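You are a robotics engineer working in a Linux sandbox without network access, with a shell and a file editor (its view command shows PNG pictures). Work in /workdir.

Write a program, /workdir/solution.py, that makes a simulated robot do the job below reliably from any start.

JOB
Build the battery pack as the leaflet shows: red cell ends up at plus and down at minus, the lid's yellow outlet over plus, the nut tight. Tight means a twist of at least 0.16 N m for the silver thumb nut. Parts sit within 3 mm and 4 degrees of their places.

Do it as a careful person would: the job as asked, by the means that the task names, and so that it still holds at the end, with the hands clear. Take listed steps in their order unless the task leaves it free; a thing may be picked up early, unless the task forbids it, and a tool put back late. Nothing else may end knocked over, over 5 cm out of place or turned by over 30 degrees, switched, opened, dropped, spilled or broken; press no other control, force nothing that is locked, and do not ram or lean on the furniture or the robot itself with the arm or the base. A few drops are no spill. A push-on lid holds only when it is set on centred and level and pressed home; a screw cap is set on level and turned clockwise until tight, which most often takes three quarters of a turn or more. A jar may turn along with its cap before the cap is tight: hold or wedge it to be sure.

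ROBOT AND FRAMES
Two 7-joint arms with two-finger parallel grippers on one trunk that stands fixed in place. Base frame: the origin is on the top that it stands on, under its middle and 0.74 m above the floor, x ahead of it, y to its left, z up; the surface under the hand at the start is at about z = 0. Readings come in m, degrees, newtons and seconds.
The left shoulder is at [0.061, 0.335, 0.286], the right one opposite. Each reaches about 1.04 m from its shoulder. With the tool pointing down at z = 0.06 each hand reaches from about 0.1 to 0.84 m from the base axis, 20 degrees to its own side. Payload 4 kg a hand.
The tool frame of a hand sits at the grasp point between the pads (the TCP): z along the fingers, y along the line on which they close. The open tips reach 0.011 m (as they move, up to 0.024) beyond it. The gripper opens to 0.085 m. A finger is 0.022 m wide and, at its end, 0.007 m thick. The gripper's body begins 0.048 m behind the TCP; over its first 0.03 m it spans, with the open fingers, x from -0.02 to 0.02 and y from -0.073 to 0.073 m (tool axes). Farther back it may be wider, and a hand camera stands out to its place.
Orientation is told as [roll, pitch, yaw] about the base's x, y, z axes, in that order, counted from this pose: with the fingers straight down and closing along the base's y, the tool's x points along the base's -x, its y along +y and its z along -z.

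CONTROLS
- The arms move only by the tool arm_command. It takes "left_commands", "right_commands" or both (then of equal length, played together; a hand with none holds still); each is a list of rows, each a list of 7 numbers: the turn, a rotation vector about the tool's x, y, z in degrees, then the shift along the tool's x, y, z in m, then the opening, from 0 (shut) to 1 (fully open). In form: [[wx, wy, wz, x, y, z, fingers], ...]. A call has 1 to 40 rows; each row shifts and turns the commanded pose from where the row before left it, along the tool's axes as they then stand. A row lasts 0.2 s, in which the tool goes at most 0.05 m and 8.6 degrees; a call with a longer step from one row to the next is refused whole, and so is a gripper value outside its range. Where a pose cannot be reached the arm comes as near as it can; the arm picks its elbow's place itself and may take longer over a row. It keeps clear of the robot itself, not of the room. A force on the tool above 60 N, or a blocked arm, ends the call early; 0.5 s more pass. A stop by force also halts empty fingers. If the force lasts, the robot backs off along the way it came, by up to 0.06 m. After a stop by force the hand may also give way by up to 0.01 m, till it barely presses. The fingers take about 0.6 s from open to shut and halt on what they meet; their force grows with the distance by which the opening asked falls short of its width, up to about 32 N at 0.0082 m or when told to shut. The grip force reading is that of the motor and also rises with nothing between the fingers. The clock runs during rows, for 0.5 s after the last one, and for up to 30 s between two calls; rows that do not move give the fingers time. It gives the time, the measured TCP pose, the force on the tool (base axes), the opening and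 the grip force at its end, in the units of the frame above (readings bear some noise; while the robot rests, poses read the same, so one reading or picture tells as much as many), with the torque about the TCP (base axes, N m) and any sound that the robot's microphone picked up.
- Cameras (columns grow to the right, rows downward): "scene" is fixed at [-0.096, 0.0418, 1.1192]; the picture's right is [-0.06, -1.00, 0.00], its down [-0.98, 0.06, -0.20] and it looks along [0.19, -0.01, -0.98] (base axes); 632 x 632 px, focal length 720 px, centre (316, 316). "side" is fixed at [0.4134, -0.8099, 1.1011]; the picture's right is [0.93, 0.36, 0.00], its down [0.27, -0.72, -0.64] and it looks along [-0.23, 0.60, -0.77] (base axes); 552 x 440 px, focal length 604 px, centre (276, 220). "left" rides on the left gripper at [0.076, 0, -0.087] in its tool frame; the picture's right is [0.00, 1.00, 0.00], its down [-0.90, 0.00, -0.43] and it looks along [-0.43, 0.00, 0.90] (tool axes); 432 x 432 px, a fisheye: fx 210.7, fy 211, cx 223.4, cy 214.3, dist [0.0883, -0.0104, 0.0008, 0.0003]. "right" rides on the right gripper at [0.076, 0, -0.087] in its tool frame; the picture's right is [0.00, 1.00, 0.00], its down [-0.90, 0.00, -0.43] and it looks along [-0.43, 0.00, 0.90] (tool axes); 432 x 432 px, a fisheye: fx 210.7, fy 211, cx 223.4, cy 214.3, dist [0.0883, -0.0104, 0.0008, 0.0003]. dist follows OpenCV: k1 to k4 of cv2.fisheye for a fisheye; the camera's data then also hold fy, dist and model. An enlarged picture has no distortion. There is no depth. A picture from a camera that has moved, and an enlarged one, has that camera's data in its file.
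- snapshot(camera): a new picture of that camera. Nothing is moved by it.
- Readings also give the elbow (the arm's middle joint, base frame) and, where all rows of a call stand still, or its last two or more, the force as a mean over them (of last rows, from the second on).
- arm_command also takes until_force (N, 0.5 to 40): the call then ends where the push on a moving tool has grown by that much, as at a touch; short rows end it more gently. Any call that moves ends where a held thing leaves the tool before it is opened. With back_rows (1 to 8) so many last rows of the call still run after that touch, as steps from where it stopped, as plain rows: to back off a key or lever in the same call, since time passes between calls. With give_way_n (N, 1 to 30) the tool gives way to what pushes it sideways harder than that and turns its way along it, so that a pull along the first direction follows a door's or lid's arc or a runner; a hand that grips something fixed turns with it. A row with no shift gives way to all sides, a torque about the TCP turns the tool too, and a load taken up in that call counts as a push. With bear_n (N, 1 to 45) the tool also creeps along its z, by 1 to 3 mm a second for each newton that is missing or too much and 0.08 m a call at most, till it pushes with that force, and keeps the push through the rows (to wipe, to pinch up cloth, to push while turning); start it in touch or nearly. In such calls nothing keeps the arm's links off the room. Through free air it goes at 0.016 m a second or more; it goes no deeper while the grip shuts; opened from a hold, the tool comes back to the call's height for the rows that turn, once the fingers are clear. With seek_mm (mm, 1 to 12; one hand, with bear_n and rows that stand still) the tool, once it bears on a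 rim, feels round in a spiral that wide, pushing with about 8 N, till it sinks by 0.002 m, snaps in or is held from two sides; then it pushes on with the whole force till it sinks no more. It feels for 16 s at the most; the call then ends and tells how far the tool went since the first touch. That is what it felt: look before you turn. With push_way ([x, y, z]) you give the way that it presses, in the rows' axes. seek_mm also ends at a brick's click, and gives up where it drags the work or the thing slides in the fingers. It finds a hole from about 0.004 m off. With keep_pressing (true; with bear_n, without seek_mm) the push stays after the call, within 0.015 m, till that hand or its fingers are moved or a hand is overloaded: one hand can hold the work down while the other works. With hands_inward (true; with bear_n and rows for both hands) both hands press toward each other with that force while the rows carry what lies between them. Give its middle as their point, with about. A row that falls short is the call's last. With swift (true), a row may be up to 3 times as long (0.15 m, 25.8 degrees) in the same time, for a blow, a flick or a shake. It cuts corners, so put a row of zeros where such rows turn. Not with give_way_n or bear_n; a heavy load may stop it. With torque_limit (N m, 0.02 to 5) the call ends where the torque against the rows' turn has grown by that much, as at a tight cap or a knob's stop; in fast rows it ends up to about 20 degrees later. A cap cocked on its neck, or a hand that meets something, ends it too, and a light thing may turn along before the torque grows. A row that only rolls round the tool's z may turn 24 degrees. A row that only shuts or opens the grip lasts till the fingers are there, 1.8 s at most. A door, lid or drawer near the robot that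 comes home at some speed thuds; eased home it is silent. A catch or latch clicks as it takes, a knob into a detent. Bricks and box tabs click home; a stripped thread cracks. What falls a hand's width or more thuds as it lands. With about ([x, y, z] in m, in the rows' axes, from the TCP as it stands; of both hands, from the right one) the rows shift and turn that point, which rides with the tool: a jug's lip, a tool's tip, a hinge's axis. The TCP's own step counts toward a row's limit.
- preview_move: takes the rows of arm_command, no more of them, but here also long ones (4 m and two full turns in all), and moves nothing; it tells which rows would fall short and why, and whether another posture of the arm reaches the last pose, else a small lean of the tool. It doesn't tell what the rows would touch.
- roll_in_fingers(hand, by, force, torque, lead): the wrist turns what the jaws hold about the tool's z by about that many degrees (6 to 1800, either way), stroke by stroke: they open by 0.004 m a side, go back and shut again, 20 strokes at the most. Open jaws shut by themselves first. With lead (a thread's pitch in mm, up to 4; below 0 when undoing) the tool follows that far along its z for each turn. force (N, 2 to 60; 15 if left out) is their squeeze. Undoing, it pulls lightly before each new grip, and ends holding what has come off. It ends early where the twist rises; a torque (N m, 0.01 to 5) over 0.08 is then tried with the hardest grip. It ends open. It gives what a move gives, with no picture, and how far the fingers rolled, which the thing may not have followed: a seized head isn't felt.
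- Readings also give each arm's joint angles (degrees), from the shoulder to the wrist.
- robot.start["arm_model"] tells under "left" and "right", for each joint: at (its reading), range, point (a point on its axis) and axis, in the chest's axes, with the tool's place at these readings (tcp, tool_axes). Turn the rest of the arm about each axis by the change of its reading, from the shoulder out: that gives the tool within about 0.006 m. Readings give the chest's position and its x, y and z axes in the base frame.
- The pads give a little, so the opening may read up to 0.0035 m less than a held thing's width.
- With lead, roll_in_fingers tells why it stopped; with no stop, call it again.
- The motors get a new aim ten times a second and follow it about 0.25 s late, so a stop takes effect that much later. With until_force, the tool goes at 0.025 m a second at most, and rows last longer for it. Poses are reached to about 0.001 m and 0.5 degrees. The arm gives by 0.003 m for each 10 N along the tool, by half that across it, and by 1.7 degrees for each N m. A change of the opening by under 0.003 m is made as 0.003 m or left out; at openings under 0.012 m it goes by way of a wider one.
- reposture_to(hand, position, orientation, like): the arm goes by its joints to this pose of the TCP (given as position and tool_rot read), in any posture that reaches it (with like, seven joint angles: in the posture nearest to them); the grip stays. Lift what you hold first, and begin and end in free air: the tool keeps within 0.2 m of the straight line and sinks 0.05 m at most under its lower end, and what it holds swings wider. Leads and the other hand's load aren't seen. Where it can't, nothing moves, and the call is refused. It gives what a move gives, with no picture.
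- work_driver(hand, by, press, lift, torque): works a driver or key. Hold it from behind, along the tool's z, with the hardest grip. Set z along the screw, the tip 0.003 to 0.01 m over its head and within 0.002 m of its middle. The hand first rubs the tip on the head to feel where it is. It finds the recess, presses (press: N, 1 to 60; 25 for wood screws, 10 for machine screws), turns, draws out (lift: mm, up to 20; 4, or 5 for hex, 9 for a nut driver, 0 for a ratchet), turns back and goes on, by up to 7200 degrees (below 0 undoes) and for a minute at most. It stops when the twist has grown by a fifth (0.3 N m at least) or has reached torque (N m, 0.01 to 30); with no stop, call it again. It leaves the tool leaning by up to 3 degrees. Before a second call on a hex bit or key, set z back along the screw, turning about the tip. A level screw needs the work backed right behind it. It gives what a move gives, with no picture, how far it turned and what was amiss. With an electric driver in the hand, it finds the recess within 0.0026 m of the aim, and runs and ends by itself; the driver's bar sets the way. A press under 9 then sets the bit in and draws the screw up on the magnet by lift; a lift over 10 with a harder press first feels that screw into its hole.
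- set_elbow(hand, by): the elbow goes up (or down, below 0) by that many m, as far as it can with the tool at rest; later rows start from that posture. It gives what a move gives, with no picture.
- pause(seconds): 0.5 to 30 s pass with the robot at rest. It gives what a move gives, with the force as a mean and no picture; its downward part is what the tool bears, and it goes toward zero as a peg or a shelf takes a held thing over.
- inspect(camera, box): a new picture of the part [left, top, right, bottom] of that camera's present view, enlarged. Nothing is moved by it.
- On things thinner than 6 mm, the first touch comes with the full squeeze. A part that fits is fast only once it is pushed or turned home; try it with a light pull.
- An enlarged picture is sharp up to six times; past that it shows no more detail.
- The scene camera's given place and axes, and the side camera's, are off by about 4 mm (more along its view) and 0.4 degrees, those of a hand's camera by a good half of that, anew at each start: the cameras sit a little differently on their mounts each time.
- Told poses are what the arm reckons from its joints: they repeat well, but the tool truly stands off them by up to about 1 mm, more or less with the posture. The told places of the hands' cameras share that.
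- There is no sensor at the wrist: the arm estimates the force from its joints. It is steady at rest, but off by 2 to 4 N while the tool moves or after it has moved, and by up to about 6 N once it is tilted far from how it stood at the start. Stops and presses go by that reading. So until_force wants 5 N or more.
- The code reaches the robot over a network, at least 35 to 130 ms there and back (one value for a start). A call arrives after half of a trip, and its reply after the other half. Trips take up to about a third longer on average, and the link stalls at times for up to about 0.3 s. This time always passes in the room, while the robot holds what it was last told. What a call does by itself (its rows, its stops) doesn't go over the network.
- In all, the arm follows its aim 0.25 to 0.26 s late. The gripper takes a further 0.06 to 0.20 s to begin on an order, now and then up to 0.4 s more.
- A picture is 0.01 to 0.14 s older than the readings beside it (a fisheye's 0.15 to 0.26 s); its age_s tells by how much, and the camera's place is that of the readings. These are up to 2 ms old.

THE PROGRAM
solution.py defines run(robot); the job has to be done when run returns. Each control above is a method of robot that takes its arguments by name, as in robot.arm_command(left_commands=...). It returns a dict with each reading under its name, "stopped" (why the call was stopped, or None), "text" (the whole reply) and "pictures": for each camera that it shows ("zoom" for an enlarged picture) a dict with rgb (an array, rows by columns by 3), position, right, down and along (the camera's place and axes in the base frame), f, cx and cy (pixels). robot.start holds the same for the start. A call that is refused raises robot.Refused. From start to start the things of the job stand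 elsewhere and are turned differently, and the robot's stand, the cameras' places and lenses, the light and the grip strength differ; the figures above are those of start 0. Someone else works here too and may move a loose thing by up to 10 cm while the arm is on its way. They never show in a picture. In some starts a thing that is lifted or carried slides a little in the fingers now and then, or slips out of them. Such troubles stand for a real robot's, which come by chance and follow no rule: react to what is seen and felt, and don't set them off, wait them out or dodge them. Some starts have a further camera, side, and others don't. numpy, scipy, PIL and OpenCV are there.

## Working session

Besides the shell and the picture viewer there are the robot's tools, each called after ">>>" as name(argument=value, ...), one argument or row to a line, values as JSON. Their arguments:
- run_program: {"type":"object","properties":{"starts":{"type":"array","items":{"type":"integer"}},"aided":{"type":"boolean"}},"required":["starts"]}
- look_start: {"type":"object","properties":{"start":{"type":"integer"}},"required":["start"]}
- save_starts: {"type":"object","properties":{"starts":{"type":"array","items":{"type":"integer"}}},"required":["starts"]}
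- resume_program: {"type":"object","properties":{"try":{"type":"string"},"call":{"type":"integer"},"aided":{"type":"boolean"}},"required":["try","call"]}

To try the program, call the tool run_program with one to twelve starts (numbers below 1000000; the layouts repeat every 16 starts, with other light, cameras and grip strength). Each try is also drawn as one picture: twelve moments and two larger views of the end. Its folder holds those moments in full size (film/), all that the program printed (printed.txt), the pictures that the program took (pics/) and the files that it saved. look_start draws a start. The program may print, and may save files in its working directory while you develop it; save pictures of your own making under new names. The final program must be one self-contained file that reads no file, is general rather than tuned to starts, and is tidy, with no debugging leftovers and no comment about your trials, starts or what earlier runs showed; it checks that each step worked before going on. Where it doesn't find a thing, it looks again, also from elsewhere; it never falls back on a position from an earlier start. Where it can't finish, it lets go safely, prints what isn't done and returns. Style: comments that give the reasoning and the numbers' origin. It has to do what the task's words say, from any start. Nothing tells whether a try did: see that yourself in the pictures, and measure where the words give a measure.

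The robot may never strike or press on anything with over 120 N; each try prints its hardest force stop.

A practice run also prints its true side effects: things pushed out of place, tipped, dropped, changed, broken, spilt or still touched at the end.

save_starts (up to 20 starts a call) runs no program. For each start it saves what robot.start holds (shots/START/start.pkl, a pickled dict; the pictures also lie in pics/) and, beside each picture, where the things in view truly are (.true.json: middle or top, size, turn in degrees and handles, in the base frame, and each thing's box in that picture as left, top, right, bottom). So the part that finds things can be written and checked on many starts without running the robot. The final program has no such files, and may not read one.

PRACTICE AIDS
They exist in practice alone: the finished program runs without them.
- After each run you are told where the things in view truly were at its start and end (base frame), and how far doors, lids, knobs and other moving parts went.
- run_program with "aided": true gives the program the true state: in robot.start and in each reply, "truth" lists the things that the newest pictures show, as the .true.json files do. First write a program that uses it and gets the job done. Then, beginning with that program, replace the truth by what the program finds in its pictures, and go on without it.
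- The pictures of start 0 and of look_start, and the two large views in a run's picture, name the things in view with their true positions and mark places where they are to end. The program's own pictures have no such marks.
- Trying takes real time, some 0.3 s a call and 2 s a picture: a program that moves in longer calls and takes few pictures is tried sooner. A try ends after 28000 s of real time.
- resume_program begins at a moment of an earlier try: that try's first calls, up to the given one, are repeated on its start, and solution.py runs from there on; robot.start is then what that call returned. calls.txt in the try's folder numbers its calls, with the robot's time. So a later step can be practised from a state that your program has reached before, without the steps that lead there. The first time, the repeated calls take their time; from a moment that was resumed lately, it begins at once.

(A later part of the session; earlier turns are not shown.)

```bash
cd /workdir; ls; ls dev dev/src; cat dev/build.sh; wc -l dev/src/*; cat dev/src/00_head.py dev/src/10_models.py
```

```text
dev
pics
runs
shots
solution.py
start0
view
dev:
__pycache__
build.sh
col.py
g3.py
geo.py
geo2.py
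pk.py
prog.py
sheet.py
src
t1.py
t2.py
t3.py
t4.py
t5.py
t6.py
t7.py
xlib.py

dev/src:
00_head.py
10_models.py
20_vision.py
30_arm.py
40_bench.py
50_plan.py
#!/bin/bash
# concatenates the parts; with an argument, appends that dev file (overrides for experiments)
cd /workdir
cat dev/src/*.py > dev/prog.py
if [ "$1" = "lib" ]; then exit 0; fi
if [ -n "$1" ]; then cat dev/prog.py "$@" > solution.py; else cp dev/prog.py solution.py; fi
   87 dev/src/00_head.py
  231 dev/src/10_models.py
  401 dev/src/20_vision.py
  301 dev/src/30_arm.py
  107 dev/src/40_bench.py
  217 dev/src/50_plan.py
 1344 total
"""Build the battery pack: four cells, the spacer, the lid and the thumb nut.

Each part is found by fitting a model of it to the pictures, looked at again
from close by, gripped, measured in the fingers and only then set in. A part
that has fallen over, or cannot be taken straight, is first set down the right
way up on a free spot. Lengths are in metres and angles in degrees; a pose is a
4 x 4 matrix, in the base frame unless it says otherwise.
"""
import dataclasses
import functools
import heapq
import itertools


import cv2
import numpy as np
from scipy.optimize import least_squares
from scipy.spatial.transform import Rotation

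# ------------------------------------------------------------------ geometry

X, Y, Z = np.eye(3)
norm = np.linalg.norm
inv = np.linalg.inv


def unit(v):
    return v / (norm(v, axis=-1, keepdims=True) + 1e-12)


def turn(axis, degrees):
    """The rotation by so many degrees (one number or several) about a unit axis."""
    return Rotation.from_rotvec(np.multiply.outer(degrees, axis), degrees=True).as_matrix()


def turn_vector(rotation):
    return Rotation.from_matrix(rotation).as_rotvec(degrees=True)


def angle(a, b):
    return np.degrees(np.arctan2(norm(np.cross(a, b)), a @ b))


def swing(a, b):
    """The least rotation that takes direction a to direction b."""
    return turn(unit(np.cross(a, b)), angle(a, b))


def wrapped(degrees):
    return (degrees + 180) % 360 - 180


def pose(place=(0, 0, 0), rotation=np.eye(3)):
    """A pose, or a stack of poses from stacks of places or rotations."""
    place, rotation = np.asarray(place, float), np.asarray(rotation, float)
    out = np.zeros(np.broadcast_shapes(place.shape[:-1], rotation.shape[:-2]) + (4, 4))
    out[..., :3, :3], out[..., :3, 3], out[..., 3, 3] = rotation, place, 1
    return out


def carried(frame, points):
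    return np.asarray(points) @ frame[:3, :3].T + frame[:3, 3]


def shifted(frame, by):
    return pose(by) @ frame


def nudged(frame, step, axes=np.eye(3)):
    """The pose shifted by step[:3] and turned about its origin by step[3:], in the given axes."""
    rotation = Rotation.from_rotvec(step[..., 3:] @ axes.T, degrees=True).as_matrix()
    return pose(frame[:3, 3] + step[..., :3] @ axes.T, rotation @ frame[:3, :3])


def bearing(v):
    return np.degrees(np.arctan2(v[1], v[0]))


def apart(a, b):
    """The level distance between two poses."""
    return norm(a[:2, 3] - b[:2, 3])


def corners(low, high):
    return np.array(list(itertools.product(*zip(low, high))), float)


# -------------------------------------------------------------------- models
# Sizes are those of the parts, as measured in enlarged pictures. A model's
# origin is the middle of its main body, and z points up in the finished pack.

COLOURS = ("red", "green", "blue", "yellow", "orange", "black", "grey", "silver", "white", "wood")

CELL_RADIUS, CELL_HALF = 0.0105, 0.035
BAR_HALF_LENGTH, BAR_HALF_WIDTH = 0.0565, 0.014   # shell, spacer and lid share one outline
HOLES = (0.042, 0.0175, -0.0175, -0.042)          # along the row, from the outer plus
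SHELL_TOP, SHELL_FOOT, POST_TOP = 0.034, 0.004, 0.094
RACK_TOP, RACK_HOLES = 0.030, (-0.069, -0.023, 0.023, 0.069)
LEAFLET_LEAN = 30


def steps(half, spacing):
    """The middles of equal pieces of -half..half, each about `spacing` long."""
    count = max(1, round(2 * half / spacing))
    return ((np.arange(count) + 0.5) / count * 2 - 1) * half


def around(count):
    return turn(Z, (np.arange(count) + 0.5) * 360 / count) @ X


class Model:
    """What a thing looks like (coloured spots and edge points) and how it can lie.

    A round model is always rolled about its z till its x faces the camera, so
    that its outline runs along its +y and -y sides.
    """

    def __init__(self, name, keys, low, high, least=0.4, is_round=False, spacing=0.004, grain=0.001):
        self.name, self.keys, self.is_round = name, keys, is_round   # keys: its telling colours
        self.least = least   # the match from which it is believed; plain things need a higher one
        self.spacing, self.grain = spacing, grain   # of its points; of the pixels it is sought in
        self.low, self.high = np.array(low), np.array(high)
        self.spots = np.empty((0, 8))    # point, normal, weight, colour
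        self.edges = np.empty((0, 13))   # point, tangent, the two faces' normals, length
        self.rests = []                  # (its direction that points up, its origin's height)

    def paint(self, colour, points, normals, area):
        rows = np.empty((len(points), 8))
        rows[:, :3], rows[:, 3:6] = points, normals
        rows[:, 6:] = area / len(points), COLOURS.index(colour)
        self.spots = np.vstack([self.spots, rows])

    def trace(self, points, tangents, face, other_face, length):
        rows = np.empty((len(points), 13))
        rows[:, :3], rows[:, 3:6], rows[:, 6:9], rows[:, 9:12] = points, tangents, face, other_face
        rows[:, 12] = length / len(points)
        self.edges = np.vstack([self.edges, rows])

    def patch(self, colour, middle, u, v, normal, stress=1.0, holes=()):
        """A rectangle middle +- u +- v, less round holes given as (x, radius)."""
        spacing = 1.5 * self.spacing
        points = np.array([middle + a * unit(u) + b * unit(v)
                           for a in steps(norm(u), spacing) for b in steps(norm(v), spacing)])
        area = 4 * norm(u) * norm(v) * stress / len(points)
        for x, radius in holes:
            points = points[np.hypot(points[:, 0] - x, points[:, 1]) > radius + 0.001]
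        self.paint(colour, points, normal, area * len(points))

    def block(self, colour, middle, half, stress=1.0, holes=(), rounding=0.003):
        """A box with rounded corners; the holes run through it along z."""
        for i, j, k in ((0, 1, 2), (1, 2, 0), (2, 0, 1)):
            a, b, c = np.eye(3)[[i, j, k]]
            for side in (-1, 1):
                self.patch(colour, middle + side * half[k] * c, half[i] * a, half[j] * b,
                           side * c, stress, holes if k == 2 else ())
            if k < 2:
                along = steps(half[k] - rounding, self.spacing)
                for s, t in itertools.product((-1, 1), repeat=2):
                    line = middle + s * half[i] * a + t * half[j] * b + np.outer(along, c)
                    self.trace(line, c, s * a, t * b, 2 * half[k])

    def rim(self, middle, radius, normal, outer=False, stress=1.0):
        """A circle in a face; an outer rim also shows from the side."""
        out = around(int(np.clip(2 * np.pi * radius / self.spacing * 1.5, 12, 24)))
        self.trace(middle + radius * out, np.cross(Z, out), normal, out if outer else normal,
                   2 * np.pi * radius * stress)

    def ring(self, colour, middle, inner, outer, normal, stress=1.0):
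        self.paint(colour, middle + (inner + outer) / 2 * around(10), normal,
                   np.pi * (outer ** 2 - inner ** 2) * stress)

    def mantle(self, colour, radius, z0, z1, stress=1.0):
        """The half of a cylinder's side that faces the camera, with its outline."""
        middle, half = (z0 + z1) / 2, (z1 - z0) / 2
        out = turn(Z, np.array([-50.0, -17, 17, 50])) @ X
        for z in middle + steps(half, 0.008):
            self.paint(colour, radius * out + z * Z, out, 2.5 * radius * min(0.008, 2 * half) * stress)
        for side in (-1, 1):
            line = side * radius * Y + np.outer(middle + steps(half, self.spacing), Z)
            self.trace(line, Z, unit(side * Y + 2 * X), unit(side * Y - 2 * X), 2 * half)


def cell_model():
    """z points to the red end, which has a 14 mm band and the smaller metal disc."""
    r, h = CELL_RADIUS, CELL_HALF
    m = Model("cell", ("green", "red"), (-r, -r, -h), (r, r, h), is_round=True)
    m.mantle("green", r, -h, h - 0.014)
    m.mantle("red", r, h - 0.014, h, stress=2)
    m.ring("red", h * Z, 0.005, r, Z, stress=2)
    m.ring("green", -h * Z, 0.008, r, -Z, stress=2)
    m.ring("silver", -h * Z, 0, 0.008, -Z, stress=0.5)
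    for side, disc in ((1, 0.0043), (-1, 0.008)):
        m.rim(side * (h - 0.0005) * Z, r + 0.0001, side * Z, outer=True)
        m.rim(side * h * Z, disc, side * Z)
    out = around(20)
    m.trace((h - 0.014) * Z + r * out, np.cross(Z, out), out, out, 2 * np.pi * r)
    m.rests = [(Z, h), (-Z, h), (X, r)]
    return m


def spacer_model():
    half = np.array([BAR_HALF_LENGTH, BAR_HALF_WIDTH, 0.0055])
    m = Model("spacer", ("blue",), -half, half)
    m.block("blue", np.zeros(3), half, holes=[(x, 0.0115) for x in HOLES] + [(0, 0.003)])
    for side in (-1, 1):
        for x in HOLES:
            m.rim([x, 0, side * half[2]], 0.0117, side * Z)
        m.rim(side * half[2] * Z, 0.00315, side * Z)
    m.rests = [(Z, half[2]), (Y, half[1]), (X, half[0])]
    return m


def lid_model():
    """x points to the yellow outlet."""
    half = np.array([BAR_HALF_LENGTH, BAR_HALF_WIDTH, 0.007])
    m = Model("lid", ("grey",), -half, half + 0.008 * Z, 0.5)
    m.block("grey", np.zeros(3), half)
    # Nothing dark shows at the outlet, nor on the white lettering.
    x, y, z = m.spots[:, :3].T
    m.spots = m.spots[(m.spots[:, 5] < 0.5) | ((x < 0.036) & ((x > -0.018) | (abs(y) > 0.004)))]
    m.block("yellow", np.array([0.047, 0, 0.011]), np.array([0.004, 0.008, 0.004]),
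            stress=5, rounding=0.001)
    m.spots = m.spots[(m.spots[:, 2] < 0) | (m.spots[:, 5] > -0.5)]
    for side in (-1, 1):
        m.rim(side * half[2] * Z, 0.0032, side * Z, stress=2)
    for x in HOLES:   # the pockets for the cells, black on black
        m.rim([x, 0, -half[2]], 0.0108, -Z, stress=0.3)
    # Upside down it rests on the outlet and the far end: 8 mm over 100 mm.
    m.rests = [(Z, half[2]), (turn(Y, -4.5) @ -Z, 0.0115), (Y, half[1]), (-Y, half[1]),
               (X, half[0]), (-X, half[0])]
    return m


def nut_model():
    """A knurled disc with a boss underneath."""
    r, boss, hole = 0.0123, 0.007, 0.00325
    top, under, foot = 0.0055, -0.0045, -0.0105
    m = Model("nut", ("silver",), (-r, -r, foot), (r, r, top), 0.7, is_round=True, spacing=0.003, grain=0.0007)
    m.ring("silver", top * Z, 0.004, 0.008, Z)
    m.ring("silver", top * Z, 0.008, r, Z)
    m.ring("black", top * Z, 0, 0.002, Z, stress=6)
    m.ring("silver", under * Z, boss, r, -Z)
    m.ring("silver", foot * Z, hole, boss, -Z)
    m.mantle("silver", r, under, top, stress=0.1)   # it mirrors its surroundings
    m.rim((top - 0.0003) * Z, r, Z, outer=True)
    m.rim(under * Z, r - 0.0002, -Z, outer=True, stress=0.5)
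    m.rim(top * Z, hole, Z, stress=2)
    m.rim(foot * Z, boss, -Z)
    m.rim(foot * Z, hole, -Z, stress=2)
    # It can also lie on the edges of boss and disc together.
    m.rests = [(Z, -foot), (-Z, top), (X, r), (turn(Y, 48) @ Z, 0.0122)]
    return m


def shell_model():
    """The origin is the middle of the top face; an orange plate holds it."""
    low, high = (-BAR_HALF_LENGTH, -BAR_HALF_WIDTH, SHELL_FOOT - SHELL_TOP), (BAR_HALF_LENGTH, BAR_HALF_WIDTH, 0)
    m = Model("shell", ("orange",), low, high)
    m.patch("white", np.zeros(3), BAR_HALF_LENGTH * X, BAR_HALF_WIDTH * Y, Z,
            holes=[(x, 0.011) for x in HOLES] + [(0, 0.005)])
    for x in HOLES:   # the lower edge of the chamfer shows best
        m.rim([x, 0, -0.0013], 0.0108, Z)
    for side in (-1, 1):
        m.trace(side * BAR_HALF_WIDTH * Y + np.outer(steps(0.052, 0.004), X), X, -side * Y, -side * Y, 0.1)
        m.trace(side * BAR_HALF_LENGTH * X + np.outer(steps(0.010, 0.004), Y), Y, -side * X, -side * X, 0.02)
        m.patch("orange", [side * 0.069, 0, low[2]], 0.006 * X, 0.012 * Y, Z)
        m.patch("orange", [0, side * 0.021, low[2]], 0.06 * X, 0.003 * Y, Z, stress=0.5)
    m.rests = [(Z, SHELL_TOP)]
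    return m


def rack_model():
    half = np.array([0.09, 0.022, RACK_TOP / 2])
    m = Model("rack", ("wood",), -half, half, 0.55, spacing=0.005)
    m.block("wood", np.zeros(3), half, holes=[(x, 0.012) for x in RACK_HOLES])
    for x in RACK_HOLES:
        m.rim([x, 0, half[2]], 0.011, Z)
    m.rests = [(Z, half[2])]
    return m


def leaflet_model():
    """The origin is the middle of the printed face; what props it up lies behind, in -z."""
    half = np.array([0.21, 0.1485, 0.0005])
    m = Model("leaflet", ("white",), (-0.21, -0.1485, -0.16), half, spacing=0.015, grain=0.004)
    m.patch("white", np.zeros(3), half[0] * X, half[1] * Y, Z, stress=0.05)
    for side in (-1, 1):   # the margins are blank
        m.patch("white", side * 0.205 * X, 0.004 * X, half[1] * Y, Z)
        m.trace(side * half[0] * X + np.outer(steps(half[1], 0.012), Y), Y, Z, unit(side * X - 9 * Z), 0.3)
    m.patch("white", -0.144 * Y, half[0] * X, 0.004 * Y, Z)
    m.trace(-half[1] * Y + np.outer(steps(half[0], 0.012), X), X, Z, unit(-Y - 9 * Z), 0.6)
    m.rests = [(turn(X, LEAFLET_LEAN - 90) @ Z, 0.132)]
    return m


CELL, SPACER, LID, NUT = cell_model(), spacer_model(), lid_model(), nut_model()
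SHELL, RACK, LEAFLET = shell_model(), rack_model(), leaflet_model()
OUTLET = Model("outlet", ("yellow",), (0, 0, 0), (0.008, 0.016, 0.008))


@dataclasses.dataclass(eq=False)
class Thing:
    model: Model
    pose: np.ndarray
    match: float = 1.0    # how well its picture agreed with the model, 0 to 1
    floor: float = -1.0   # the height under which a hole hides it

    @property
    def place(self):
        return self.pose[:3, 3]

    @property
    def up(self):
        """Its own direction that now points up."""
        return self.pose[2, :3]
```

```bash
cd /workdir; cat dev/src/20_vision.py
```

```text
# -------------------------------------------------------------------- vision


def over(value, level, width):
    """A soft test of value > level."""
    return np.clip((value - level) / width + 0.5, 0, 1)


def colour_maps(rgb):
    """How well each pixel agrees with each of COLOURS.

    The log ratios u = red / green and v = blue / green hardly change with the
    light. They are near (1.2, -0.1) for red, (0.65, -0.65) orange, (-0.7, -0.6)
    green, (-0.6, 0.3) the spacer, (-0.2, 0.1) the mat, (0.1, -1.2) yellow and
    (0.15, -0.3) wood; the limits lie about halfway between neighbours.
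    """
    red, green, blue = np.moveaxis(np.log(rgb + 10), -1, 0)
    u, v, level = red - green, blue - green, rgb.max(axis=-1)
    neutral = over(v - u, -0.26, 0.14) * over(u - v, -0.2, 0.14) * over(u + v, -0.25, 0.2) * over(-u, -0.25, 0.2)
    maps = dict(
        red=over(u, 0.5, 0.3) * over(u + 1.8 * v, 0.15, 0.4),
        green=over(-u, 0.2, 0.2) * over(-v, 0.15, 0.2),
        blue=over(v - u + (level - 130).clip(-25) / 220, 0.62, 0.25) * over(v - u, 0.3, 0.15) * over(v, 0.08, 0.1),
        yellow=over(-v, 0.65, 0.3) * over(-u, -0.32, 0.15) * over(u, -0.15, 0.1) * over(level, 90, 40),
        orange=over(u, 0.42, 0.15) * over(-u - 1.8 * v, -0.15, 0.4),
        black=over(-level, -90, 50),
        grey=neutral * over(-level, -175, 50),   # the black lid, also in glare
        silver=neutral * over(level, 85, 50),
        white=neutral * over(level, 125, 60),
        wood=over(u - v, 0.25, 0.14) * over(-u, -0.45, 0.15) * over(u, 0.02, 0.08))
    return np.stack([maps[name] for name in COLOURS]).astype(np.float32)


def blurred(image, sigma):
    return cv2.GaussianBlur(image, (0, 0), sigma)


def camera_frame(picture):
    axes = np.array([picture["right"], picture["down"], picture["along"]]).T
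    return pose(picture["position"], Rotation.from_matrix(axes).as_matrix())


class View:
    """A pinhole picture and its camera; `focus` is the point whose distance sets the scale."""

    def __init__(self, picture, focus, mount=np.eye(4), gains=(1, 1, 1), blinds=()):
        self.rgb, self.focus = np.float32(picture["rgb"]) * np.float32(gains), np.asarray(focus, float)
        self.frame = camera_frame(picture) @ mount
        self.lens = np.array([[picture["f"], 0, picture["cx"]], [0, picture["f"], picture["cy"]], [0, 0, 1]])
        self.eye = self.frame[:3, 3]
        self.pixel = (self.focus - self.eye) @ self.frame[:3, 2] / picture["f"]   # metres
        self.tones = blurred(np.log(self.rgb + 25), 0.8)
        # Pixels that the robot itself covers, and those at the border, tell nothing.
        self.shown = np.zeros(self.rgb.shape[:2], np.uint8)
        self.shown[2:-2, 2:-2] = 1
        for box in blinds:
            cv2.fillConvexPoly(self.shown, cv2.convexHull(self.project(box).astype(np.int32)), 0)
        self.layers = {}

    def matrix(self, mount=np.eye(4)):
        return self.lens @ inv(self.frame @ mount)[:3]

    def project(self, points, mount=np.eye(4)):
        matrix = self.matrix(mount)
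        image = np.atleast_2d(points) @ matrix[:, :3].T + matrix[:, 3]
        return image[:, :2] / np.maximum(image[:, 2:], 0.005)

    def shows(self, points):
        height, width = self.shown.shape
        u, v = np.rint(np.clip(self.project(points), 0, [width - 1, height - 1])).astype(int).T
        return self.shown[v, u] > 0

    def at_height(self, pixel, z):
        ray = self.frame[:3, :3] @ inv(self.lens) @ [*pixel, 1]
        return self.eye + ray * (z - self.eye[2]) / min(ray[2], -1e-3)

    def match(self, thing):
        return self.layer(thing.model.grain).rate(thing.model, thing.pose[None], thing.floor)[0]

    def colour(self, name, points):
        layer = self.layer(0.001)
        index, _ = layer.locate(layer.matrix[None], points)
        return layer.colours[COLOURS.index(name)].take(index).mean()

    def balance(self, shell):
        """The gains that make the shell's top the slightly warm white that it is."""
        spots = SHELL.spots[SHELL.spots[:, 7] == COLOURS.index("white"), :3]
        pixels = np.float32(self.project(carried(shell.pose, spots)))
        samples = cv2.remap(self.rgb, pixels[None], None, cv2.INTER_NEAREST)[0]
        white = samples[samples[:, 2] >= np.median(samples[:, 2])].mean(0) + 1
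        return np.clip(np.array([1.02, 1, 0.95]) * white[1] / white, 0.85, 1.18)

    def layer(self, grain, smear=0.0):
        """The colour maps and the edge field, at `grain` metres a pixel if the picture is finer."""
        if (grain, smear) not in self.layers:
            self.layers[grain, smear] = Layer(self, min(1.0, self.pixel / grain), smear)
        return self.layers[grain, smear]


class Layer:
    """A view made ready for rating many poses at once."""

    def __init__(self, view, scale, smear):
        size = max(8, round(view.rgb.shape[1] * scale)), max(8, round(view.rgb.shape[0] * scale))
        rgb = cv2.resize(view.rgb, size, interpolation=cv2.INTER_AREA)
        sx, sy = size[0] / view.rgb.shape[1], size[1] / view.rgb.shape[0]
        self.shrink = np.array([[sx, 0, (sx - 1) / 2], [0, sy, (sy - 1) / 2], [0, 0, 1]])
        self.matrix, self.eye, self.size = self.shrink @ view.matrix(), view.eye, size
        self.pixel = view.pixel / sx
        self.shown = cv2.resize(view.shown, size, interpolation=cv2.INTER_NEAREST).astype(np.float32)
        self.shown[[0, -1]] = self.shown[:, [0, -1]] = 0
        self.colours = colour_maps(rgb)
        # Edges are kept as vectors of twice their angle, so that either polarity
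        # counts alike, and level off with contrast, so that faint ones count too.
        tones = blurred(np.log(rgb + 25), 0.6)
        gx, gy = (cv2.Sobel(tones, cv2.CV_32F, *order, scale=1 / 8) for order in ((1, 0), (0, 1)))
        field = np.stack([(gy * gy - gx * gx).mean(-1), (-2 * gx * gy).mean(-1)])
        self.field = field / ((gx * gx + gy * gy).mean(-1) + 0.035 ** 2)
        if smear:
            sigma = smear / self.pixel
            self.colours = np.stack([blurred(plane, sigma) for plane in self.colours])
            self.field = np.stack([blurred(plane, sigma) for plane in self.field]) * float(np.hypot(1, sigma / 1.5))

    def locate(self, matrices, points):
        """Flat pixel indices of the points under each matrix, and their homogeneous places."""
        image = matrices[..., :3] @ points.T + matrices[..., 3:]
        depth = np.maximum(image[:, 2], 0.005)
        u = np.clip(image[:, 0] / depth + 0.5, 0, self.size[0] - 1).astype(np.intp)
        v = np.clip(image[:, 1] / depth + 0.5, 0, self.size[1] - 1).astype(np.intp)
        return v * self.size[0] + u, image

    def rate(self, model, poses, floor=-1.0, thin=1):
        """Agreement, 0 to 1, of the model's colours and edges with the picture at each pose."""
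        poses = facing(model, poses, self.eye).astype(np.float32)
        matrices = self.matrix.astype(np.float32) @ poses
        eye = np.einsum("nji,nj->ni", poses[:, :3, :3], self.eye.astype(np.float32) - poses[:, :3, 3])

        def frontal(points, normals):
            return (eye @ normals.T - (points * normals).sum(1)) / norm(eye, axis=1, keepdims=True)

        def mean(points, index, weight, value):
            # What is hidden is mostly forgiven, up to about half of the whole.
            weight = weight * (poses[:, 2, :3] @ points.T + poses[:, 2, 3:] > floor)
            seen = weight * self.shown.take(index)
            whole = weight.sum(1) + 1e-12
            return (seen * value).sum(1) / np.maximum(0.75 * seen.sum(1) + 0.25 * whole, 0.65 * whole)

        spots = model.spots[::thin].astype(np.float32)
        index, _ = self.locate(matrices, spots[:, :3])
        value = self.colours.take(index + spots[:, 7].astype(np.intp) * self.shown.size)
        colour = mean(spots[:, :3], index, spots[:, 6] * np.maximum(frontal(spots[:, :3], spots[:, 3:6]), 0), value)

        edges = model.edges[::thin].astype(np.float32)
        points = edges[:, :3]
        index, image = self.locate(matrices, points)
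        along = matrices[..., :3] @ edges[:, 3:6].T
        du, dv = ((along[:, i] * image[:, 2] - image[:, i] * along[:, 2]) for i in (0, 1))
        length = du * du + dv * dv + 1e-12
        value = (self.field[0].take(index) * (du * du - dv * dv) + self.field[1].take(index) * 2 * du * dv) / length
        one, other = frontal(points, edges[:, 6:9]) > 0, frontal(points, edges[:, 9:12]) > 0
        # On the outline, where only one face shows, the model's colour has to end.
        beyond, _ = self.locate(matrices, points + model.spacing * unit(edges[:, 6:9] + edges[:, 9:12]))
        value = value - 0.7 * (one != other) * self.colours[COLOURS.index(model.keys[0])].take(beyond)
        outline = mean(points, index, (one | other) * edges[:, 12] * np.sqrt(length), value)
        return colour * (0.2 + 0.8 * outline)

    def seeds(self, model, most):
        """Pixels of the view at which the model's key colours stand out on its scale."""
        key = self.colours[[COLOURS.index(name) for name in model.keys]].max(0) * self.shown
        size = model.high - model.low
        sigma = 0.25 * np.sqrt(size.max() * np.median(size)) / self.pixel
        contrast = blurred(key, sigma) - blurred(key, 2.5 * sigma)
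        span = 2 * int(0.7 * sigma) + 3
        v, u = np.nonzero((contrast >= cv2.dilate(contrast, np.ones((span, span)))) & (contrast > 0.03))
        order = np.argsort(-contrast[v, u])[:most]
        return (np.c_[u, v, np.ones(len(u))][order] @ inv(self.shrink).T)[:, :2]


def facing(model, poses, eye):
    """The poses, with a round model rolled to face the camera."""
    if not model.is_round:
        return poses
    axis, toward = poses[..., :3, 2], eye - poses[..., :3, 3]
    side = unit(np.cross(axis, toward + 1e-7 * X))
    return pose(poses[..., :3, 3], np.stack([np.cross(side, axis), side, axis], axis=-1))


def resting(up):
    """A rotation that makes the direction `up` point up."""
    return turn(X, 180) if up[2] < -0.9999 else swing(up, Z)


def search(view, thing, spread, axes=np.eye(3), grounded=False):
    """The best pose near the thing's; `spread` is the doubt in its three shifts and turns.

    A cloud of guesses is rated, and the next cloud is drawn more narrowly
    round the best few. In a wide search the first clouds are rated on a
    smeared copy of the picture, where a near miss still counts. A grounded
    guess is lowered till it touches the table.
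    """
    model, spread = thing.model, np.array(spread, float)
    random = np.random.default_rng(0)
    any_way, wide = spread[5] >= 180, spread[0] > 0.005
    count = 200 if not spread[3:].any() else 1200 if wide and not model.is_round else 600
    guesses = random.normal(0, spread, (count, 6))
    guesses[0] = 0
    width = np.minimum(spread, 30) / 2.5
    for rank in range(7):
        poses = nudged(thing.pose, guesses, axes)
        if grounded:
            poses[:, 2, 3] = -(poses[:, 2, :3] @ model.edges[:, :3].T).min(1)
        layer = view.layer(model.grain, smear=2 * model.grain * (wide and rank < 3))
        match = layer.rate(model, poses, thing.floor, thin=3 if rank < 4 else 1)
        order = np.argsort(-match)
        if rank == 3 and match[order[0]] < 0.12:
            break
        best = guesses[order[:max(2, 20 - 4 * rank)]]
        fresh = best[random.integers(len(best), size=count // (3 if rank < 3 else 6))]
        guesses = np.vstack([best, fresh + random.normal(0, width, fresh.shape)])
        if any_way and not model.is_round:
            # A long part also fits fairly well end for end, or a hole further along.
            slide = np.r_[poses[order[0], :2, 0], np.zeros(4)] * spread[0]
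            guesses = np.vstack([guesses, best + [0, 0, 0, 0, 0, 180],
                                 best[0] + np.outer(np.linspace(-4, 4, 61), slide)])
        width = width * 0.6
    return Thing(model, poses[order[0]], match[order[0]], thing.floor)


def inside(thing, point, margin=0.0):
    """Whether the point lies over or under a level thing's outline."""
    local = carried(inv(thing.pose), point)[:2]
    return np.all(local > thing.model.low[:2] - margin) and np.all(local < thing.model.high[:2] + margin)


def distinct(things):
    """The best of each group of matches that claim the same room."""
    kept = []
    for thing in sorted(things, key=lambda t: -t.match):
        if not any(clash(thing, other) for other in kept):
            kept.append(thing)
    return kept


def spine(thing):
    """Points along a thing's longest axis."""
    size = thing.model.high - thing.model.low
    return carried(thing.pose, np.outer(np.linspace(-0.4, 0.4, 9), size * (size == size.max())))


def clash(a, b):
    if a.model is b.model is LEAFLET:
        return apart(a.pose, b.pose) < 0.35
    gaps = norm(spine(a)[:, None] - spine(b)[None], axis=2)
    return gaps.min() < (0.017 if a.model is b.model else 0.011) or apart(a.pose, b.pose) < 0.012


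def detect(view, model, supports=(), expected=(), most=12):
    """Matches of the model in the view, best first.

    Each seed is tried in every way that the model can rest, on the table and
    on or in those `supports` (thing, height of its top, depth of its holes)
    that lie under it.
    """
    size = (model.high - model.low).max()
    found = []
    layer = view.layer(model.grain)
    seeds = [*layer.seeds(model, most), *(view.project(place)[0] for place in expected)]
    if model is RACK:   # it is the colour of the table, but the cells in it stand out
        seeds += [*layer.seeds(CELL, 5)]
    if model is LID:    # shadows are as dark, but its outlet stands out
        seeds += [*layer.seeds(OUTLET, 2)]
    for pixel in seeds:
        trials = []
        for (up, height), (holder, top, depth) in itertools.product(model.rests, [(None, 0, 0), *supports]):
            sunk = model is CELL and up[2] != 0 and depth > 0
            place = view.at_height(pixel, height + top - sunk * depth)
            if holder is None or inside(holder, place, 0.02):
                start = Thing(model, pose(place, resting(up)), floor=top if sunk else -1)
                any_way = not (model.is_round and abs(up[2]) == 1)
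                trial = search(view, start, (0.15 * size, 0.15 * size, 0, 0, 0, 180 * any_way))
                if (inside(holder, trial.place) if holder else
                        not any(inside(other, trial.place, -0.003) for other, _, _ in supports)):
                    trials.append(trial)
        # From afar a nut looks much the same however it lies; the usual way goes first.
        found += sorted(trials, key=lambda t: -t.match - 0.05 * (abs(t.up[2]) > 0.99))[:1]
    return distinct(found)


def detect_leaflets(view, shell):
    """Leaflets stand behind the work and face the robot; arms and wall are as white, so no seeds."""
    (up, height), = LEAFLET.rests
    guesses = [Thing(LEAFLET, pose([shell.place[0] + 0.27, shell.place[1] + dy, height], turn(Z, -90) @ resting(up)))
               for dy in np.arange(-0.8, 0.81, 0.1)]
    return distinct([search(view, guess, (0.05, 0.05, 0, 0, 0, 8)) for guess in guesses])


def find_edges(view, model, at, reach, floor, mount):
    """The model's visible edge points, the picture's edges within `reach` of them, and their normals."""
    points, tangents = carried(at, model.edges[:, :3]), model.edges[:, 3:6] @ at[:3, :3].T
    toward = unit(view.eye - points)
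    frontal = np.maximum(*[(model.edges[:, i:i + 3] @ at[:3, :3].T * toward).sum(1) for i in (6, 9)])
    keep = ((frontal > 0.02) & (points[:, 2] > floor) & view.shows(points)
            & (norm(np.cross(tangents, toward), axis=1) > 0.15))
    if not keep.any():
        return np.empty((0, 3)), np.empty((0, 2)), np.empty((0, 2))
    pixels = view.project(points[keep], mount)
    along = unit(view.project(points[keep] + 1e-4 * tangents[keep], mount) - pixels)
    across = along[:, ::-1] * [1, -1]
    reach = max(reach / view.pixel, 1.5)
    offsets = np.arange(-reach - 1.5, reach + 1.6, 0.5)
    profile = 0
    for slide in (-1.5, 0, 1.5):
        line = (pixels + slide * along)[:, None] + offsets[:, None] * across[:, None]
        profile = profile + cv2.remap(view.tones, line.astype(np.float32), None, cv2.INTER_CUBIC) / 3
    slope, offsets = norm(profile[:, 4:] - profile[:, :-4], axis=2), offsets[2:-2]
    # Of several edges the strong and near one is taken; a parabola gives its exact place.
    peak = (slope[:, 1:-1] >= slope[:, :-2]) & (slope[:, 1:-1] > slope[:, 2:]) & (slope[:, 1:-1] > 0.06)
    worth = peak * np.sqrt(slope[:, 1:-1]) * np.exp(-(offsets[1:-1] / reach) ** 2)
    index, rows = worth.argmax(1) + 1, np.arange(len(pixels))
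    a, b, c = (slope[rows, index + i] for i in (-1, 0, 1))
    offset = offsets[index] + 0.25 * (a - c) / np.minimum(a - 2 * b + c, -1e-9)
    good = worth.max(1) > 0
    return model.edges[keep, :3][good], (pixels + offset[:, None] * across)[good], across[good]


def fit(thing, views, doubt, axes=np.eye(3), mount_doubt=np.zeros(6), reach=0.003, guides=()):
    """The thing moved till its edges lie on those of the pictures, and the camera's correction.

    `doubt` tells how far it may be off in each of the three shifts and turns,
    in `axes`; `mount_doubt` the same for the camera on its mount. Where the views
    disagree at first, `guides` gives the pose at which each one shows the thing.
    """
    model, doubts = thing.model, np.r_[doubt, mount_doubt]
    free = doubts > 0
    start = facing(model, thing.pose, views[0].eye)

    def unpack(values):
        step = np.zeros(12)
        step[free] = values * doubts[free]
        return nudged(start, step[:6], axes), nudged(np.eye(4), step[6:])

    def misfit(values, found, noise):
        at, mount = unpack(values)
        parts = [values]
        for view, (points, pixels, across) in zip(views, found):
            # Edge errors are mostly shared, so that a picture counts as some 20
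            # measurements; Cauchy's loss mutes the edges of other things.
            error = ((view.project(carried(at, points), mount) - pixels) * across).sum(1)
            error = error / max(noise / view.pixel, 0.4)
            parts.append(np.sign(error) * np.sqrt(np.log1p(error ** 2) * 20 / max(len(error), 20)))
        return np.concatenate(parts)

    values = np.zeros(free.sum())
    for window in np.geomspace(reach, reach / 4, 4):
        at, mount = unpack(values)
        found = [find_edges(view, model, guide, window, thing.floor, mount)
                 for view, guide in zip(views, guides or [at] * len(views))]
        values = least_squares(misfit, values, args=(found, 0.003 if guides else window / 5), max_nfev=8).x
        guides = ()
    at, mount = unpack(values)
    return Thing(model, at, thing.match, thing.floor), mount


class Camera:
    """A fixed camera, or that of a hand."""

    def __init__(self, robot, name, blinds, arm=None):
        self.robot, self.name, self.blinds, self.arm = robot, name, blinds, arm
        self.data = robot.start["pictures"][name]
        self.frame = camera_frame(self.data)
        if arm:
            self.frame = inv(arm.tool) @ self.frame
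        self.mount, self.gains = np.eye(4), np.ones(3)   # corrections, found at the shell

    def look(self, focus, half):
        """An enlarged view of what lies within `half` of the focus, or None if that is out of sight."""
        data = self.data
        x, y, z = carried(inv(self.arm.tool @ self.frame if self.arm else self.frame), focus)
        off_axis = np.arctan2(np.hypot(x, y), z)
        radius = np.tan(min(off_axis, 1.5))
        if data.get("model") == "fisheye":
            radius = off_axis * (1 + np.polyval([*data["dist"][::-1], 0], off_axis ** 2))
        middle = np.array([data["cx"], data["cy"]]) + data["f"] * radius * unit(np.array([x, y]))
        size = np.array(data["rgb"].shape[1::-1])
        span = min(2 * data["f"] * np.arctan(half / norm([x, y, z])), size.min())
        if np.any(abs(middle - size / 2) > size / 2 + span / 4):
            return None
        corner = np.clip(middle - span / 2, 0, size - span)
        return self.enlarged([*corner, *(corner + span)], focus)

    def look_wide(self):
        """All that a fixed camera sees."""
        along = self.frame[:3, 2]
        focus = self.frame[:3, 3] - along * self.frame[2, 3] / min(along[2], -0.2)
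        return self.enlarged([0, 0, *self.data["rgb"].shape[1::-1]], focus)

    def enlarged(self, box, focus):
        picture = self.robot.inspect(camera=self.name, box=[int(edge) for edge in box])["pictures"]["zoom"]
        return View(picture, focus, self.mount, self.gains, self.blinds())
```

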